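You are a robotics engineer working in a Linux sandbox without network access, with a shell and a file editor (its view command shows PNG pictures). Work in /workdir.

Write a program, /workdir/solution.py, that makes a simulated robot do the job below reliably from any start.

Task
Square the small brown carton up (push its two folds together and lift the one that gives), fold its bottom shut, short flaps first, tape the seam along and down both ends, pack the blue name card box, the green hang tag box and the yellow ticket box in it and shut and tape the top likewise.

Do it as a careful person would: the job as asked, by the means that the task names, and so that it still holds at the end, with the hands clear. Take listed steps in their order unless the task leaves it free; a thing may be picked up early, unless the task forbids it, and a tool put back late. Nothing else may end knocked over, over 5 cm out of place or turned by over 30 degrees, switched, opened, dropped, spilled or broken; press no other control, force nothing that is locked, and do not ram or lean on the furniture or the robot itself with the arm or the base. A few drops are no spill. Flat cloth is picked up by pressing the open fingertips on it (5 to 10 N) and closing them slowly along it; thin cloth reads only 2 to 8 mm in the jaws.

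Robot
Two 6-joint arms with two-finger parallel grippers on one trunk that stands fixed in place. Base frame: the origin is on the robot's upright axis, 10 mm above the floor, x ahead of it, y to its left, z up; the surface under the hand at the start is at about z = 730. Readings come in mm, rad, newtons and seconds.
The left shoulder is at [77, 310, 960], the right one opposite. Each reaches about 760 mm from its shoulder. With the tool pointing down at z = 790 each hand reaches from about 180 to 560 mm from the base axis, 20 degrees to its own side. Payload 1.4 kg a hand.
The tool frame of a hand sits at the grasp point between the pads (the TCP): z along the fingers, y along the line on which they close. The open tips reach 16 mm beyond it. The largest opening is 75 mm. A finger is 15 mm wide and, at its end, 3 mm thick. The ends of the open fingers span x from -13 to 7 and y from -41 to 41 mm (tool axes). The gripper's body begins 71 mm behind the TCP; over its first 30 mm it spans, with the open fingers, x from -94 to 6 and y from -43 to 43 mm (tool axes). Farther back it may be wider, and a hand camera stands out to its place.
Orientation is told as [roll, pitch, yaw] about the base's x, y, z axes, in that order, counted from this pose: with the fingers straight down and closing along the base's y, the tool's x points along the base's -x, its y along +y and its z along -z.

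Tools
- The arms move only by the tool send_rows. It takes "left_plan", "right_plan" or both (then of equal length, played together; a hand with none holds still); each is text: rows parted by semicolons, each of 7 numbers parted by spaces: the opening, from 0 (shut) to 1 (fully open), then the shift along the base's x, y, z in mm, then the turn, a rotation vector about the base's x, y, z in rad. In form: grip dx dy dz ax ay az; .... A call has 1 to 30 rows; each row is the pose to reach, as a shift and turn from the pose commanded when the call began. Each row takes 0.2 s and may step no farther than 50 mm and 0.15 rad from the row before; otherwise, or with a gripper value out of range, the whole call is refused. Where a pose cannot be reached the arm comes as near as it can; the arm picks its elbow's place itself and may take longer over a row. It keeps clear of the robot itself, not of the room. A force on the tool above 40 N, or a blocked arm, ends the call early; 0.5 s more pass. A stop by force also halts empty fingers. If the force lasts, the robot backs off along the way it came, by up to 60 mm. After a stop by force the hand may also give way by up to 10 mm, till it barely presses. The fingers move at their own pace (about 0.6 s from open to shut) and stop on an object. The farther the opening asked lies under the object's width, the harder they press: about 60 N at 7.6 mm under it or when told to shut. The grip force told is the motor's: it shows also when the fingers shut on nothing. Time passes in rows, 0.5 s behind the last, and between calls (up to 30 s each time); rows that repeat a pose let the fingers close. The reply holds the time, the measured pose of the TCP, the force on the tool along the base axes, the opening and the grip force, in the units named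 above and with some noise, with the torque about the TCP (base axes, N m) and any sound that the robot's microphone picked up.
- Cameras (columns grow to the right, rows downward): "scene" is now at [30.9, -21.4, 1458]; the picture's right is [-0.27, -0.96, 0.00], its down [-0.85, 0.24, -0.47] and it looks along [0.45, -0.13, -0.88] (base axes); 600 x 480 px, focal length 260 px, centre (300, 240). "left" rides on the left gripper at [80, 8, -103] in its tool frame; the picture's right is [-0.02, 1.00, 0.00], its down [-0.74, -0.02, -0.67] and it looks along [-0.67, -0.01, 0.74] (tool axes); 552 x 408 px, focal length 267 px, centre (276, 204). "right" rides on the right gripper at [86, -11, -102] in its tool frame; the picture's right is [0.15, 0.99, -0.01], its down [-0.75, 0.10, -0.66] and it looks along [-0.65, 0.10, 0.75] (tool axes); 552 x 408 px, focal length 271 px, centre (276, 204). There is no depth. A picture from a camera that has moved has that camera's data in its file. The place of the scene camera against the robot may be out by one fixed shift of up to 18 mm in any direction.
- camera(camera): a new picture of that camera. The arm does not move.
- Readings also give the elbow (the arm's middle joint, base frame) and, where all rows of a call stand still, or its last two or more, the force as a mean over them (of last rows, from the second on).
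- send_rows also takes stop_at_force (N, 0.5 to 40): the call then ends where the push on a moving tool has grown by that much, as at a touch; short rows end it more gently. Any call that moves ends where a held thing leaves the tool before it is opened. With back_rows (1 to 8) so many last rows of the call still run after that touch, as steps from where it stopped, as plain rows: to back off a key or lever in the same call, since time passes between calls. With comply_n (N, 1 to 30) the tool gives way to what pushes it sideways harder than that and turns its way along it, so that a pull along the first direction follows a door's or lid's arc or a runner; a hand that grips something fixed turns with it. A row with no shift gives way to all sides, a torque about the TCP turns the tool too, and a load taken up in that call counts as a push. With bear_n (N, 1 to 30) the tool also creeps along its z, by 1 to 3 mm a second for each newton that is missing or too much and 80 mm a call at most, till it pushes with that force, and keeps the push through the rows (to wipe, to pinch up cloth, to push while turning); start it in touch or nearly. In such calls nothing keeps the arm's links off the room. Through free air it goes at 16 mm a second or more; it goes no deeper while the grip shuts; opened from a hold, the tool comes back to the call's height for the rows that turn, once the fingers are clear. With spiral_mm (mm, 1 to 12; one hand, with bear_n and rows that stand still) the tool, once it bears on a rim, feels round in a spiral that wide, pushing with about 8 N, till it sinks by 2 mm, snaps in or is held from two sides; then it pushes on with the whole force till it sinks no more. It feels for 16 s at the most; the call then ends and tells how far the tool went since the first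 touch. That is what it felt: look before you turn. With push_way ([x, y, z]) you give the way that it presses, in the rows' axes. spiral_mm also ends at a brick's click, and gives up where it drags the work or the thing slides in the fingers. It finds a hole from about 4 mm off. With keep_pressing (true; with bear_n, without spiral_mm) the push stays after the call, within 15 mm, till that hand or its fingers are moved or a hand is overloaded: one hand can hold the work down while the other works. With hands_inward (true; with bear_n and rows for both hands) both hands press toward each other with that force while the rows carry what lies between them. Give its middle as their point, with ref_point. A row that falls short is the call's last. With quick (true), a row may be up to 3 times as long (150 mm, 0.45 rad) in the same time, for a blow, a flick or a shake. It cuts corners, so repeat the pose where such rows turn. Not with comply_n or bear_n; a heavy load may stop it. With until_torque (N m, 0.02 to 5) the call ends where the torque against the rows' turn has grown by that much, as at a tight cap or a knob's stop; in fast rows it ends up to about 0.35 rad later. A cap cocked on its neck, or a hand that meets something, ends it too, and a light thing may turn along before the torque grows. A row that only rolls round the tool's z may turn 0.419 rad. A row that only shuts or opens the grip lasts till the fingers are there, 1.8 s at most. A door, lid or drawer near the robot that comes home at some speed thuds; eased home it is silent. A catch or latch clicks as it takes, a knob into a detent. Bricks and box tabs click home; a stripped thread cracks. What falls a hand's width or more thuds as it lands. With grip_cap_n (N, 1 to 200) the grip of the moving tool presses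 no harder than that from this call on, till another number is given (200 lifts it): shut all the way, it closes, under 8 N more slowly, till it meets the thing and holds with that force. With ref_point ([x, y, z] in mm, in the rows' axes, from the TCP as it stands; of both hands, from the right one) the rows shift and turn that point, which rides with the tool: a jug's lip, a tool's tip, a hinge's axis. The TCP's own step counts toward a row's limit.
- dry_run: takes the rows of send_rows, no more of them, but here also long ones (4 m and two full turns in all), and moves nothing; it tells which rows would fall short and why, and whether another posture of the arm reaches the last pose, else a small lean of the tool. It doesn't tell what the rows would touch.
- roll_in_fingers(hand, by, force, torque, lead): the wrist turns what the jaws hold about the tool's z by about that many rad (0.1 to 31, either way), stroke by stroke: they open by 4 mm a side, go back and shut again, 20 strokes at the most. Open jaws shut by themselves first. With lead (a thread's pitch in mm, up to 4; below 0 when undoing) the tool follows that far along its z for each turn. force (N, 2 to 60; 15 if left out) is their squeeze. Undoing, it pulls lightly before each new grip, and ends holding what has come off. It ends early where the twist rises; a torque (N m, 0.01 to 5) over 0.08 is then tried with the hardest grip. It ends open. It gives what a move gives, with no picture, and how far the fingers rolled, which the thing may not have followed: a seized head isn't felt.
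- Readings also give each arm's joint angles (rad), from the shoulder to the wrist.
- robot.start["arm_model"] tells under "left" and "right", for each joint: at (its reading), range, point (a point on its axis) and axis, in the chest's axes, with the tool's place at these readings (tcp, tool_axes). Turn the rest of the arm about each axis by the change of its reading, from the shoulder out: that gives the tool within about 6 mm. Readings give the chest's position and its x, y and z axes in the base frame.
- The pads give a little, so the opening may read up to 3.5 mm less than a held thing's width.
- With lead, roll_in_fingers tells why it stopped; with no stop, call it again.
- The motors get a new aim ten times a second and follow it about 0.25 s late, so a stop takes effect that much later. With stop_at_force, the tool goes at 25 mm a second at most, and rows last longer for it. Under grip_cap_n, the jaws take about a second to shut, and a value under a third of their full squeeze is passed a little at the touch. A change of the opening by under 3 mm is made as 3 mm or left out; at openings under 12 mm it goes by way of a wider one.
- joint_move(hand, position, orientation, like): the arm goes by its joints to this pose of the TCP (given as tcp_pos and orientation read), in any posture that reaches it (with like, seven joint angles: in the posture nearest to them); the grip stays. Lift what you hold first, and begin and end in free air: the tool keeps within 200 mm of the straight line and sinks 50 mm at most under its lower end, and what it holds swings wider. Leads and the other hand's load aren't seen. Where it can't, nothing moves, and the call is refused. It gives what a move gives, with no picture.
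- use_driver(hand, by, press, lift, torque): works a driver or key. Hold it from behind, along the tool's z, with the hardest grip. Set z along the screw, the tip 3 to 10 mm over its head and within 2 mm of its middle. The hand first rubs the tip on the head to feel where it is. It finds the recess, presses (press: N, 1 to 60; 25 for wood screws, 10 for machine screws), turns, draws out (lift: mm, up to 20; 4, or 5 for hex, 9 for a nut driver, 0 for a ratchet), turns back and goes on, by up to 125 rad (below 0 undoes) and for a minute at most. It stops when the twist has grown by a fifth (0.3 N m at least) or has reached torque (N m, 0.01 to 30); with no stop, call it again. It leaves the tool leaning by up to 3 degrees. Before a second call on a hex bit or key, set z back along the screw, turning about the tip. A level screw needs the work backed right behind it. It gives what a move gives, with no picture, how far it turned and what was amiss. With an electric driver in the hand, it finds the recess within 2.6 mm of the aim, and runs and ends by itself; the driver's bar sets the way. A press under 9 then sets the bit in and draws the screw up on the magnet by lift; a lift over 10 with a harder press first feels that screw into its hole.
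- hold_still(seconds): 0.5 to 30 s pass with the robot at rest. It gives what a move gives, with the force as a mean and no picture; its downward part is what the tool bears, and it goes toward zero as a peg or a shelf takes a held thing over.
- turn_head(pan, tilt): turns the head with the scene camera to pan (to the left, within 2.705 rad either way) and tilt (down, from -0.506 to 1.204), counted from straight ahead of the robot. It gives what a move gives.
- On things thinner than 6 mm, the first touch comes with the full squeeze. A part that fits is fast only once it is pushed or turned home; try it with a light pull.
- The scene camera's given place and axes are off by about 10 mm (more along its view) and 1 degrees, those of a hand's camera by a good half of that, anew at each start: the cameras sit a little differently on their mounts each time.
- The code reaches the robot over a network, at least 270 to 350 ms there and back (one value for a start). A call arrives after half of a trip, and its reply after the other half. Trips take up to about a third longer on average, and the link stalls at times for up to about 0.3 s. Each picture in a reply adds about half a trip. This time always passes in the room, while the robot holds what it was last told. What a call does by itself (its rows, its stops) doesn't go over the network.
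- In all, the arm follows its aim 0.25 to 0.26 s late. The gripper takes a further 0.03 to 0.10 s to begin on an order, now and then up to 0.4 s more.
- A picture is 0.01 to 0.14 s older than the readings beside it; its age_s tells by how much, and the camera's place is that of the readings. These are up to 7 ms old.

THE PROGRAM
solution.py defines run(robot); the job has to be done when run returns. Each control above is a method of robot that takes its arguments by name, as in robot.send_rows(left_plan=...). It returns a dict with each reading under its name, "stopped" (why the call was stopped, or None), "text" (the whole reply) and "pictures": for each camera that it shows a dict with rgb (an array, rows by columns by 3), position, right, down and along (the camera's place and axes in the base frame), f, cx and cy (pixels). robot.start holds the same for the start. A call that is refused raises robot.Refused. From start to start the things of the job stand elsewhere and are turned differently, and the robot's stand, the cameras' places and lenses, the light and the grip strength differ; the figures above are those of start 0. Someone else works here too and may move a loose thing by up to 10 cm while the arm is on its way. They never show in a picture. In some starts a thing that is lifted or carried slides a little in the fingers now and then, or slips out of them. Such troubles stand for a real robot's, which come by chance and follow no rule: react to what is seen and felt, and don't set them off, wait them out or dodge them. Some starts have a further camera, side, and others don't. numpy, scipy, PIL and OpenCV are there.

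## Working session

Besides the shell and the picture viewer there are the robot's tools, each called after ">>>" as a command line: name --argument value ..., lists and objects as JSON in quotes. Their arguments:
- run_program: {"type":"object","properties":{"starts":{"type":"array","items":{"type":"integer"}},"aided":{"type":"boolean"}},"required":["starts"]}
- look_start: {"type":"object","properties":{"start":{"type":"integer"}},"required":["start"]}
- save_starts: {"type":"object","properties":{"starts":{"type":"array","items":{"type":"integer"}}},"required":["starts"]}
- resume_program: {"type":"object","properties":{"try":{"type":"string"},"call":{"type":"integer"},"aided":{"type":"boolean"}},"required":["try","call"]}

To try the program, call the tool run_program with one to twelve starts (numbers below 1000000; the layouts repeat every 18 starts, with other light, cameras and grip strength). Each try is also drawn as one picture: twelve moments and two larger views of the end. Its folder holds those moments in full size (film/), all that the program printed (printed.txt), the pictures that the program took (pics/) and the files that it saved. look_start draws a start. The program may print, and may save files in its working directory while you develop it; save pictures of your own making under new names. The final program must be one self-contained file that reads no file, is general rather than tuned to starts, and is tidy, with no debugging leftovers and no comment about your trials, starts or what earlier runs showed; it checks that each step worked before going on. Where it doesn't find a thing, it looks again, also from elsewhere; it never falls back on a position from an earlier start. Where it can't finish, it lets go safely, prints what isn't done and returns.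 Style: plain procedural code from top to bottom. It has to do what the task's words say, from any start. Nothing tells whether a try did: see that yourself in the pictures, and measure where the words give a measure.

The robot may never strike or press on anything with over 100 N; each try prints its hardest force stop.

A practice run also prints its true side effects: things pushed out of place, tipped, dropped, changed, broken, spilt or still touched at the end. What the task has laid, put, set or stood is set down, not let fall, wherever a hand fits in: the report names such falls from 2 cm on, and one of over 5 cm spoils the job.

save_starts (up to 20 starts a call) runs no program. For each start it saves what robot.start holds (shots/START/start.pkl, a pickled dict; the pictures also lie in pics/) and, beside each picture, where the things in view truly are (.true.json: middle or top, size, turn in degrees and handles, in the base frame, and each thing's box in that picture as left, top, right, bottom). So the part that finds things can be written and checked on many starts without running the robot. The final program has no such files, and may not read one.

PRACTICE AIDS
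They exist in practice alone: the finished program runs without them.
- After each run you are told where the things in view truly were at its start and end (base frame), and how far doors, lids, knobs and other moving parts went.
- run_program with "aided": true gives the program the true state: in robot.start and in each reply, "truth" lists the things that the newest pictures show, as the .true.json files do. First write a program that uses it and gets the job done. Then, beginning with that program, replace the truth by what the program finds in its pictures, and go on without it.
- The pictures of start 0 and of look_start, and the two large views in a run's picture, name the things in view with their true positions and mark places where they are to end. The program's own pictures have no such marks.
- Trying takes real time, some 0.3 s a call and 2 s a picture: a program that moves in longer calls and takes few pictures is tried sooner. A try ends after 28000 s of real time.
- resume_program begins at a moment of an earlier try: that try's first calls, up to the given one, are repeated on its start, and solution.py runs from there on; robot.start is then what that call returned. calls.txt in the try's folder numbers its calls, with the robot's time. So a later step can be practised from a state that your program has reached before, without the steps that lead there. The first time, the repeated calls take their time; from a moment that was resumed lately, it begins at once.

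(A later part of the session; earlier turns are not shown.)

```bash
cd /workdir; cat src/a_motion.py
```

```text
import re
from contextlib import suppress
from functools import partial
from itertools import product
from types import SimpleNamespace as Record

import cv2
import numpy as np
from scipy import ndimage, optimize
from scipy.spatial.transform import Rotation

# Lengths are in mm, angles in rad and forces in N, in the robot's base frame.
HANDS = ("left", "right")
SIDE = {"left": 1, "right": -1}
X, Y, Z = np.eye(3)
NONE = np.zeros(3)
DEG = np.pi / 180

S = Record()  # the robot, its last readings and what is known of the room


class Failed(Exception):
    """A step did not work and could not be put right."""


# ---------------------------------------------------------------- geometry

def unit(v):
    return np.asarray(v, float) / np.linalg.norm(v)


def cross(a, b):
    return np.array([a[1] * b[2] - a[2] * b[1], a[2] * b[0] - a[0] * b[2], a[0] * b[1] - a[1] * b[0]])


def turn(vector):
    return cv2.Rodrigues(np.asarray(vector, float))[0]


def turn_vector(R):
    return Rotation.from_matrix(R).as_rotvec()


def heading(angle):
    return np.array([np.cos(angle), np.sin(angle), 0.0])


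def bearing(v):
    return np.arctan2(v[1], v[0])


def wrap(angle, period=2 * np.pi):
    return (angle + period / 2) % period - period / 2


def tool_axes(along, camera_side):
    """Tool orientation with the fingers along one direction and the camera toward another."""
    z = unit(along)
    x = unit(camera_side - z * (camera_side @ z))
    return np.column_stack([x, cross(z, x), z])


# ---------------------------------------------------------------- the arms
# Joints: azimuth, shoulder, elbow, wrist pitch, wrist side lean, roll.

LOW = np.array([-2.58, -1.535, 0.30, -1.535, -1.535, -2.059])
HIGH = np.array([2.58, 2.059, 3.054, 1.535, 1.535, 2.059])
STIFFNESS = np.array([80, 80, 80, 10, 10, 10]) * 1000.0
GEAR_GIVE = np.array([0.04, 0.04, 0.04, 0.4, 0.4, 0.4]) * DEG / 1000
FRICTION = np.array([3.7, 3.7, 3.7, 7.5, 7, 6]) / 1000
LOAD_FRICTION = np.array([0, 1.2, 1.2, 1.5, 5, 0]) / 1e6
UPPER_ARM, FOREARM, FOREARM_BEND = 264.0, np.hypot(245, 60), np.arctan2(60, 245)
TOOL_DOWN = np.diag([-1.0, 1.0, -1.0])
TIP = np.array([0.0, 0.0, 16.0])
OPEN = 75.0


def chain(hand, q):
    """TCP, tool axes, and each joint's place and axis."""
    ahead, left = heading(q[0]), heading(q[0] + np.pi / 2)
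    root = np.array([60.0, 300.0 * SIDE[hand], 960.0])
    shoulder = root + 20 * ahead
    elbow = shoulder + UPPER_ARM * (np.sin(q[1]) * ahead + np.cos(q[1]) * Z)
    slope = q[1] + q[2] - FOREARM_BEND
    wrist = elbow + FOREARM * (np.sin(slope) * ahead + np.cos(slope) * Z)
    pitch = q[1] + q[2] + q[3]
    link = np.sin(pitch) * ahead + np.cos(pitch) * Z
    under = np.cos(pitch) * ahead - np.sin(pitch) * Z
    knuckle = wrist + 74 * link
    z = np.cos(q[4]) * link + np.sin(q[4]) * left
    x = np.cos(q[5]) * under + np.sin(q[5]) * cross(z, under)
    return (knuckle + 166.2 * z + 44 * x, np.column_stack([x, cross(z, x), z]),
            np.array([root, shoulder, elbow, wrist, knuckle, knuckle]), np.array([Z, left, left, left, -under, z]))


def joints_for(hand, p, R):
    """The one posture that gives this pose. Beyond reach, the elbow angle comes out below its range."""
    z = R[:, 2]
    w = p - 166.2 * z - 44 * R[:, 0] - [60, 300 * SIDE[hand], 960]
    azimuth = bearing(w)
    ahead, left = heading(azimuth), heading(azimuth + np.pi / 2)
    pitch = wrap(np.arctan2(-z[2], z @ ahead) - 1) + 1
    r, v = w @ ahead - 20 - 74 * np.cos(pitch), w[2] + 74 * np.sin(pitch)
    d = np.clip(np.hypot(r, v), 30, UPPER_ARM + FOREARM - 0.01)
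    shoulder = np.arctan2(r, v) - np.arccos((UPPER_ARM ** 2 + d * d - FOREARM ** 2) / (2 * UPPER_ARM * d))
    elbow = np.pi + FOREARM_BEND - np.arccos((UPPER_ARM ** 2 + FOREARM ** 2 - d * d) / (2 * UPPER_ARM * FOREARM))
    under = -np.sin(pitch) * ahead - np.cos(pitch) * Z
    return np.array([azimuth, shoulder, elbow - max(0, np.hypot(r, v) - d) / 100, pitch + np.pi / 2 - shoulder - elbow,
                     np.arcsin(np.clip(z @ left, -1, 1)), np.arctan2(cross(under, R[:, 0]) @ z, under @ R[:, 0])])


def joint_margin(q):
    """The least angle to a joint's limit; 2 mm left to stretch count as a degree."""
    return min(np.minimum(q - LOW, HIGH - q).min(), 0.56 * (q[2] - FOREARM_BEND) ** 2)


def torques(links, force, place):
    return np.einsum("ij,ij->i", links[3], np.cross(place - links[2], force))


def own_weight(links):
    _, R, at, _ = links
    masses = ((2, 14.4, (at[1] + at[2]) / 2), (3, 9.6, (at[2] + at[3]) / 2), (4, 4.6, 0.2 * at[3] + 0.8 * at[4]),
              (6, 10.3, at[5] + 63 * R[:, 2]))
    return sum(torques(links, -weight * Z, place) * (np.arange(6) < count) for count, weight, place in masses)


def load_torques(hand, links):
    weight, place = S.arm[hand].load
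    return torques(links, -weight * Z, links[0] + links[1] @ place)


def reading_error(hand, q):
    """What the true joint angles have over those that are read."""
    links = chain(hand, q)
    return S.arm[hand].offset + GEAR_GIVE * (own_weight(links) + load_torques(hand, links))


def read_pose(hand):
    return (np.array(S.now[hand + "_tcp_pos"], float),
            Rotation.from_euler("xyz", S.now[hand + "_orientation"]).as_matrix() @ TOOL_DOWN)


def read_joints(hand):
    return joints_for(hand, *read_pose(hand))


def true_pose(hand, q=None):
    q = read_joints(hand) if q is None else q
    p, R = chain(hand, q + reading_error(hand, q))[:2]
    return p + S.arm[hand].shift, R


def where(hand, point=TIP):
    p, R = true_pose(hand)
    return p + R @ point


def aim(place, R, opening=0.0, push=NONE, point=TIP):
    """A goal for a hand: its point (tool axes) at this place, pushing with this force; opening in mm."""
    return Record(place=np.array(place, float), R=R, opening=opening, push=np.array(push, float), point=point)


def changed(goal, shift=NONE, **values):
    return Record(**{**vars(goal), "place": goal.place + shift, **values})


def posture(hand, goal):
    return joints_for(hand, goal.place - goal.R @ goal.point - S.arm[hand].shift, goal.R)


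def reach_margin(hand, goals):
    return min(joint_margin(posture(hand, goal) - S.arm[hand].offset) for goal in goals)


def command_for(hand, goal):
    """The pose to command so that the soft joints come to rest at the goal and push as it says."""
    arm = S.arm[hand]
    q = posture(hand, goal)
    links = chain(hand, q)
    q = q - reading_error(hand, q)
    arm.sense = np.clip(arm.sense + (q - arm.wanted) / 0.003, -1, 1)
    arm.wanted = q
    effort = torques(links, goal.push, goal.place) - load_torques(hand, links)
    friction = FRICTION + LOAD_FRICTION * np.abs(effort - own_weight(links))
    q = q + effort / STIFFNESS + friction * arm.sense + arm.trim
    return chain(hand, np.clip(q, LOW + 0.01, HIGH - 0.01))[:2]


def rows_for(paths):
    """For each row, every hand's opening and commanded pose; a step that is too long for one row is divided."""
    rows, last = [], {hand: S.arm[hand].command for hand in paths}
    for goals in zip(*paths.values()):
        commands = {hand: command_for(hand, goal) for hand, goal in zip(paths, goals)}
        steps = {hand: (p - last[hand][0], turn_vector(R @ last[hand][1].T)) for hand, (p, R) in commands.items()}
        count = 1 + int(max(max(np.linalg.norm(shift) / 49, np.linalg.norm(angle) / 0.145) for shift, angle in steps.values()))
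        for part in np.arange(1, count + 1) / count:
            rows.append({hand: (goal.opening, last[hand][0] + part * steps[hand][0], turn(part * steps[hand][1]) @ last[hand][1])
                         for hand, goal in zip(paths, goals)})
        last = commands
    return rows


def play(paths, **options):
    """Sends each hand through its goals, one a row. Tells whether all rows were played."""
    rows = rows_for(paths)
    for first in range(0, len(rows), 30):
        plans, before = {}, {hand: (0, *S.arm[hand].command) for hand in paths}
        for hand, (_, p0, R0) in before.items():
            part = [row[hand] for row in rows[first:first + 30]]
            plans[hand + "_plan"] = ";".join(" ".join("%.5f" % v for v in (opening / OPEN, *(p - p0), *turn_vector(R @ R0.T)))
                                             for opening, p, R in part)
            S.arm[hand].command = part[-1][1:]
        S.now = S.robot.send_rows(**plans, **options)
        S.heard += "".join(line for line in S.now["text"].splitlines() if line.startswith("heard"))
        short = dict(re.findall(r"(left|right) hand out of reach.*?row (\d+)", S.now["text"]))
        if S.now["stopped"] or short:
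            for hand, path in paths.items():
                take_stock(hand, path[-1])
                if not S.now["stopped"]:
                    reached = min(map(int, short.values())) - (hand in short)
                    S.arm[hand].command, S.arm[hand].unsure = [before, *rows[first:]][reached][hand][1:], True
            return False
    for hand, path in paths.items():
        S.arm[hand].goal = path[-1]
    return True


def relax(hand):
    """Commands the arm to where it stands. After a row that fell short, its commanded pose is only roughly known."""
    pose = read_pose(hand)
    with suppress(S.robot.Refused):
        S.now = S.robot.joint_move(hand=hand, position=list(S.now[hand + "_tcp_pos"]),
                                   orientation=list(S.now[hand + "_orientation"]), like=list(S.now[hand + "_joint angles"]))
        S.arm[hand].command, S.arm[hand].unsure = pose, False


def take_stock(hand, goal):
    """Notes that the arm is commanded to where it stands, as at the start and after a stop."""
    arm = S.arm[hand]
    arm.command, arm.wanted, arm.sense = read_pose(hand), read_joints(hand), np.zeros(6)
    arm.goal = aim(where(hand, goal.point), true_pose(hand)[1], goal.opening, point=goal.point)


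def between(hand, a, b, part, by_joints):
    if by_joints:
        p, R = chain(hand, (1 - part) * posture(hand, a) + part * posture(hand, b))[:2]
        place = p + S.arm[hand].shift + R @ b.point
    else:
        place = (1 - part) * (a.place + a.R @ (b.point - a.point)) + part * b.place
        R = turn(part * turn_vector(b.R @ a.R.T)) @ a.R
    return aim(place, R, b.opening, (1 - part) * a.push + part * b.push, b.point)


def rows_needed(hand, a, b, step, by_joints):
    """So many rows keep each step within step mm, and its turn and change of force in proportion."""
    goals = [between(hand, a, b, part, by_joints) for part in np.linspace(0, 1, 5)]
    need = 0
    for g, h in zip(goals, goals[1:]):
        shift = max(np.linalg.norm(h.place - g.place), np.linalg.norm(h.place - g.place - (h.R - g.R) @ b.point))
        angle = np.linalg.norm(turn_vector(h.R @ g.R.T))
        wrist = np.abs((posture(hand, h) - posture(hand, g))[3:] * [250, 180, 60]).max()
        need = max(need, max(shift / step, wrist / step, angle / 0.09) + np.linalg.norm(h.push - g.push) / 2.5)
    return max(1, int(np.ceil(4 * need)))


def move(step=30, by_joints=False, options=None, **goals):
    """Moves one hand, or both in step, through a goal or a list of goals."""
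    goals = {hand: goal if isinstance(goal, list) else [goal] for hand, goal in goals.items()}
    paths = {hand: [] for hand in goals}
    last = {hand: S.arm[hand].goal for hand in goals}
    for hand in goals if by_joints else ():
        S.arm[hand].trim = np.zeros(6)
    for stage in zip(*goals.values()):
        stage = dict(zip(goals, stage))
        count = max(rows_needed(hand, last[hand], stage[hand], step, by_joints) for hand in stage)
        for hand in stage:
            paths[hand] += [between(hand, last[hand], stage[hand], (i + 1) / count, by_joints) for i in range(count)]
        last = stage
    return play(paths, **(options or {}))


def open_fingers(hand, opening):
    goal = changed(S.arm[hand].goal, opening=opening, push=NONE)
    play({hand: [goal] * 3})
    return goal


def back_off(*hands, up=60, **values):
    """The hands stop pushing and rise from where they are."""
    here = {hand: changed(S.arm[hand].goal, place=where(hand, S.arm[hand].goal.point), push=NONE, **values) for hand in hands}
    move(12, **{hand: [goal, changed(goal, up * Z)] for hand, goal in here.items()})


def miss(hand):
    """How far the hand is from its goal, not counting the direction in which it presses on something."""
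    goal = S.arm[hand].goal
    error = goal.place - where(hand, goal.point)
    return np.linalg.norm(error - goal.push * (error @ goal.push) / (goal.push @ goal.push + 1e-9))


def settle(*hands, within=1.5, rounds=3):
    """Trims the commands till the readings agree with the goals, and leaves a push as it is."""
    for _ in range(rounds):
        off = [hand for hand in hands if miss(hand) > within]
        if not off:
            return
        for hand in off:
            arm = S.arm[hand]
            error = arm.wanted - read_joints(hand)
            pressing = torques(chain(hand, arm.wanted), arm.goal.push, arm.goal.place)
            error -= pressing / STIFFNESS * (pressing @ error) / (pressing @ (pressing / STIFFNESS) + 1e-9)
            arm.trim = np.clip(arm.trim + 0.6 * error, -0.05, 0.05)
            arm.sense = np.where(np.abs(error) > 0.002, 0.5 * (arm.sense + np.sign(error)), arm.sense)
        play({hand: [S.arm[hand].goal] for hand in off})


def wake(robot):
    S.robot, S.now, S.heard = robot, robot.start, ""
    S.arm = {hand: Record(offset=np.zeros(6), shift=NONE, trim=np.zeros(6), load=(0.0, NONE), carried=np.zeros((0, 4)),
                          unsure=False) for hand in HANDS}
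    for hand in HANDS:
        take_stock(hand, aim(NONE, TOOL_DOWN, min(OPEN, S.now[hand + "_width"])))
```

```bash
cd /workdir; ls runs/126_start188/film; cat dev/mont.py; cat dev/full.py; cat dev/ends.py | cut -c1-220
```

```text
00_0s.png
01_172s.png
02_314s.png
03_527s.png
04_849s.png
05_985s.png
06_1051s.png
07_1311s.png
08_1421s.png
09_1535s.png
10_1709s.png
11_1787s.png
import sys
from PIL import Image
def mont(files,out,cols,scale=1.0,crop=None):
    ims=[Image.open(f).convert('RGB') for f in files]
    if crop: ims=[i.crop(crop) for i in ims]
    ims=[i.resize((int(i.width*scale),int(i.height*scale)),Image.LANCZOS) for i in ims]
    w=max(i.width for i in ims);h=max(i.height for i in ims)
    rows=(len(ims)+cols-1)//cols
    M=Image.new('RGB',(w*cols,h*rows))
    for k,i in enumerate(ims): M.paste(i,((k%cols)*w,(k//cols)*h))
    M.save(out)
if __name__=='__main__':
    mont(sys.argv[4:],sys.argv[1],int(sys.argv[2]),float(sys.argv[3]))
def main(robot): steps()
def main(robot):
    S.table=741; turn_head(); v=look('scene'); find_table(v)
    keep_carton(Record(place=np.array([435.,40,0]),yaw=-0.12,shear=np.pi/2,stance=TOP_UP,flaps=np.full((2,4),np.pi/2),taped={0,1}))
    c=locate_carton([S.carton]); place,yaw=c.place,wrap(c.yaw,np.pi)
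    u=heading(yaw); ims=[]
    for sgn in (1,-1):
        t=place+sgn*113*u+(S.table+78)*Z; solids=obstacles(); oa=laden_at('right')
        def goal(v):
            R=chain('left',[-0.5,0,np.pi/2,*v[:3]])[1]; d=unit(R@S.camera['left'].axes@[v[3],v[4],1]); return aim(t-v[5]*d,R,OPEN,point=S.camera['left'].place),d
        def score(v):
            g,d=goal(v); q=posture('left',g); return min(0,joint_margin(q)-0.1)*10+min(0,clearance('left',q,OPEN,solids,oa)-30)/10-sgn*d@u+min(0,-d[2]-0.5)*2
        v=best_by_trial(score,[0,-1.4,-2,-.7,-.5,130],[2.6,1.4,2,.7,-.1,260]); g,d=goal(v)
        travel(left=goal_at('left',posture('left',g),OPEN)); w=look('left'); side=cross(Z,u)
        c,share=refit_carton([w],S.carton,leeway(),(25,18,12,8,5,3,2)); a=heading(c.yaw); t=c.place+sgn*113.5*a+(S.table+98)*Z; print(share,c.place-place)
        for o,b,n in ((t-sgn*125*a,sgn*a,125),(t,-Z,110)):
            A,B=np.meshgrid(np.arange(0,n,.5),np.arange(-80,80,.5)); im=sample(w.rgb,project(w,o+A[...,None]*b+B[...,None]*cross(Z,a))); ims.append(im*170/np.percentile(im,95))
    cv2.imwrite('ends.png',np.clip(np.hstack([ims[1][:,::-1],ims[0][:,::-1],ims[2],ims[3]]),0,255).astype(np.uint8)[...,::-1])
_learn=learn_cameras
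def learn_cameras():
    S.now=dict(S.now,pictures={h:pic(h) for h in HANDS}); _learn()
```

```bash
cd /workdir; cat src/m_run.py; cat src/g_turn.py
```

```text
# ---------------------------------------------------------------- the job

def stand_up():
    bring_carton(S.folding, BOTTOM_UP)


def turn_over():
    bring_carton(S.folding, TOP_UP)
    inspect_carton("left")


STEPS = [("finding the things", survey),
         ("making room", make_room),
         ("laying the flat carton ready", slide_flat_carton),
         ("squaring the carton up", square_up),
         ("standing it bottom up", stand_up),
         ("folding the short bottom flaps", fold_short_flaps),
         ("folding the long bottom flaps", crease_long_flaps),
         ("taping the bottom", shut_and_tape),
         ("putting the tape gun aside", put_gun_aside),
         ("turning the carton over", turn_over),
         *((f"packing the {name}", partial(pack, name)) for name in BOX_COLOURS),
         ("folding the short top flaps", fold_short_flaps),
         ("folding the long top flaps", crease_long_flaps),
         ("taping the top", shut_and_tape),
         ("putting the tape gun back", put_gun_back)]


def look_afresh():
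    """After trouble: long flaps that were held shut may have sprung open, and things may lie elsewhere."""
    sprung = [with_flaps(S.carton, upper_end(), [0, 2], 50)] if flap_angle(0) > 80 else []
    empty = all(name in S.things for name in BOX_COLOURS)
    locate_carton([S.carton, *sprung, *(other_stances(S.carton) if empty else [])], shear=0.04)
    view = look("scene")
    for name in ("tape gun", *BOX_COLOURS):
        note(view, name)


def carry_out(name, step):
    """Does one step, and begins it anew after trouble. Tells whether it got done."""
    for attempt in range(4):
        try:
            if attempt:
                free_hands()
            if attempt and step is not survey:
                look_afresh()
            step()
            return True
        except Exception as trouble:
            print(f"Trouble with {name}: {trouble}")
    return False


def run(robot):
    wake(robot)
    learn_cameras()
    expect_room()
    for number, (name, step) in enumerate(STEPS):
        if not carry_out(name, step):
            with suppress(Exception):
                free_hands()
                if "tape gun" in S.lifted:
                    put_gun_back()
            print("Not done: " + ", ".join(name for name, _ in STEPS[number:]))
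            return
    print("The carton is packed, and taped at the bottom and the top.")

# ---------------------------------------------------------------- standing the carton up and turning it over

FLAP_GRIP, CRADLING_FORCE, OFF_MIDDLE = 25, 7, 50


def facing(direction):
    """The number of the carton's wall that faces this way."""
    return int(np.argmin([wall.R[:, 1] @ direction for wall in panels(S.carton)[::3]]))


def with_flaps(carton, end, ks, angle):
    flaps = carton.flaps.copy()
    flaps[end, ks] = angle * DEG
    return carton_with(carton, flaps=flaps)


def stands_at(spot, within=1.0):
    return (np.linalg.norm(S.carton.place - spot.place) < 22 * within
            and abs(wrap(S.carton.yaw - spot.yaw, np.pi)) < 7 * DEG * within)


def pinch(flap, inward, slant):
    """A hand holding a flap by its faces, the fingers slanting along it."""
    out, inward = flap.R[:, 2], inward * flap.R[:, 0]
    return aim(flap.middle + 14 * out - 15 * inward + 4 * Z,
               tool_axes(np.sin(slant * DEG) * inward - np.cos(slant * DEG) * out, -inward), point=NONE)


def holds_flap(hand):
    return S.now[hand + "_width"] > 1.5


def ways_to_carry(spot, stance, tips):
    """Each way to stand the carton at the spot by one flap: the hand, the carton's stages and the hand's goals."""
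    carton, end = S.carton, BOTTOM if stance[2, 2] > 0 else TOP
    tipping = turn_vector(stance @ carton.stance.T)
    least = wrap(spot.yaw - carton.yaw - np.pi / 4, np.pi) + np.pi / 4
    hands = HANDS[::-1] if np.allclose(carton.stance, LYING) else HANDS
    far_first = sorted((0, 2), key=lambda k: panels(carton)[3 * k].R[:, 1] @ [1, 0.5, 0])
    for swing, hand, k in product((least, least - np.pi), hands, [facing(Z)] if tips else far_first):
        stages = [with_flaps(carton_with(carton, place=carton.place + part * (spot.place - carton.place),
                                         yaw=carton.yaw + part * swing, stance=turn(part * tipping) @ carton.stance),
                             end, k, np.interp(part, [0, 0.4, 1], [-24, 0, 6]) if tips else carton.flaps[end, k] / DEG)
                  for part in np.linspace(0, 1, 9)]
        flaps = [panels(stage)[3 * k + 1 + end] for stage in stages]
        inward = np.sign(flaps[0].R[:, 0] @ [0.5, -SIDE[hand], 0])
        for way, slant in product((inward, -inward), (35, 25, 15, 45)):
            path = [pinch(flap, way, slant) for flap in flaps]
            before = changed(path[0], (48 if slant < 40 else 60) * flaps[0].R[:, 2] - 14 * tips * Z, opening=50 + 25 * tips)
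            yield hand, stages, [before, *path]


def carry_carton(spot, stance):
    """Takes the carton by a flap and stands it at the spot with that flap up."""
    carton, solids = S.carton, obstacles("carton")
    tips = not np.allclose(carton.stance, stance)
    hand, stages, (before, *path) = max(ways_to_carry(spot, stance, tips),
                                        key=lambda way: min(12, ease(way[0], way[2], solids)))
    travel(**{hand: before})
    check_carton()
    settle(hand, within=3)
    move(10, **{hand: changed(path[0], -14 * tips * Z, opening=before.opening)})
    move(options=dict(grip_cap_n=FLAP_GRIP),
         **{hand: [changed(path[0], -down * tips * Z) for down in (12, 9, 6, 3, 0, 0, 0)]})
    carried = (holds_flap(hand)
               and move(20 if tips else 12, **{hand: [changed(goal, (25 if tips else 6) * Z) for goal in path[1:]]})
               and move(8, **{hand: changed(path[-1], -4 * Z)}))
    loose = open_fingers(hand, 40 if carried else OPEN)
    move(15, **{hand: changed(loose, -60 * loose.R[:, 2] if carried else loose.R @ before.R.T @ (before.place - path[0].place))})
    guesses = [carton_with(carton, place=stage.place, yaw=stage.yaw, stance=landed)
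               for stage in (stages[-1:] if carried else stages[::-4]) for landed in (stance, carton.stance)[:1 + tips]]
    keep_carton(guesses[0])
    locate_carton([*guesses, carton], shear=0.15 if np.allclose(carton.stance, LYING) else 0.04)


def cradling(hand, spot, first, part, up=0, gap=0, force=0):
    """A fingertip on a long wall of the carton at this spot, when that has been tipped by a part of a right angle."""
    ahead, tipped = heading((1 - part) * wrap(spot.yaw, np.pi)), part * np.pi / 2
    wrist = (first + np.interp(part, [0.35, 1], [0, 55])) * DEG
    inward, toe = SIDE[hand] * cross(ahead, Z), np.cos(wrist) * ahead - np.sin(wrist) * Z
    height = (LENGTH / 2 + BOARD + OFF_MIDDLE) * np.sin(tipped) + 110 * np.cos(tipped) + up
    return aim(spot.place - OFF_MIDDLE * (1 - part) * ahead + (S.table + height) * Z - (WIDTH / 2 + BOARD + gap) * inward,
               tool_axes(inward + 0.3 * toe, toe), push=force * (inward + 0.05 * Z))


def tipping_margin(spot, first):
    return min(reach_margin(hand, [cradling(hand, spot, first, part, gap=30) for part in (0, 1)]) for hand in HANDS)


def tip_on_end():
    """Two fingertips lift the near half of the carton by its long walls, so that it swings onto its far end."""
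    carton, end = S.carton, carton_with(S.carton, yaw=0.0, stance=ON_END)
    first = max(range(30, 71, 5), key=partial(tipping_margin, carton))

    def go(step, *stages):
        move(step, **{hand: [cradling(hand, carton, first, *stage) for stage in stages] for hand in HANDS})

    travel(**{hand: cradling(hand, carton, first, 0, 20, 30) for hand in HANDS})
    check_carton()
    go(10, (0, 0, 14))
    settle(*HANDS, within=3)
    go(4, (0, 0, 0), (0, 0, 0, CRADLING_FORCE))
    go(8, *((part, np.interp(part, [0.2, 0.6], [0, 14]), 0, CRADLING_FORCE) for part in np.linspace(0.1, 1, 10)))
    go(5, (1, -6, 0, CRADLING_FORCE), (1, -6, 0), (1, 0, 30))
    keep_carton(end)
    locate_carton([end, carton, carton_with(end, stance=TOP_UP)], shear=0.03)


def bring_carton(spot, stance, within=1.0):
    """Gets the carton, however it stands now, to stand at the spot with the wanted end up."""
    for attempt in range(8):
        if np.allclose(S.carton.stance, stance) and stands_at(spot, within + attempt / 8):
            return
        if S.carton.stance[2, 2] * stance[2, 2] > -0.5:
            carry_carton(spot, stance)
        elif np.allclose(stance, BOTTOM_UP):
            break
        elif stands_at(S.taping[BOTTOM], 2):
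            tip_on_end()
        else:
            raise Failed("the carton stands where it cannot be turned over")
    raise Failed("the carton does not come to stand as it should")
```

```bash
cd /workdir; cat > dev/last.py <<'E'
import sys,glob,cv2,numpy as np,os
ims=[]
for d in sorted(glob.glob('/workdir/runs/%s_*'%sys.argv[1])):
    im=cv2.imread(sorted(glob.glob(d+'/film/*.png'))[-1])[110:350,130:530]
    im=cv2.resize(im,None,fx=1.25,fy=1.25,interpolation=cv2.INTER_CUBIC); cv2.putText(im,os.path.basename(d),(5,18),0,.6,(255,255,255),2); ims.append(im)
while len(ims)%3: ims.append(ims[0]*0)
cv2.imwrite('/workdir/dev/m1.png',np.vstack([np.hstack(ims[i:i+3]) for i in range(0,len(ims),3)]))
E
python3 dev/last.py 126; cp -r src dev/src_126
```

```text
(no output)
```

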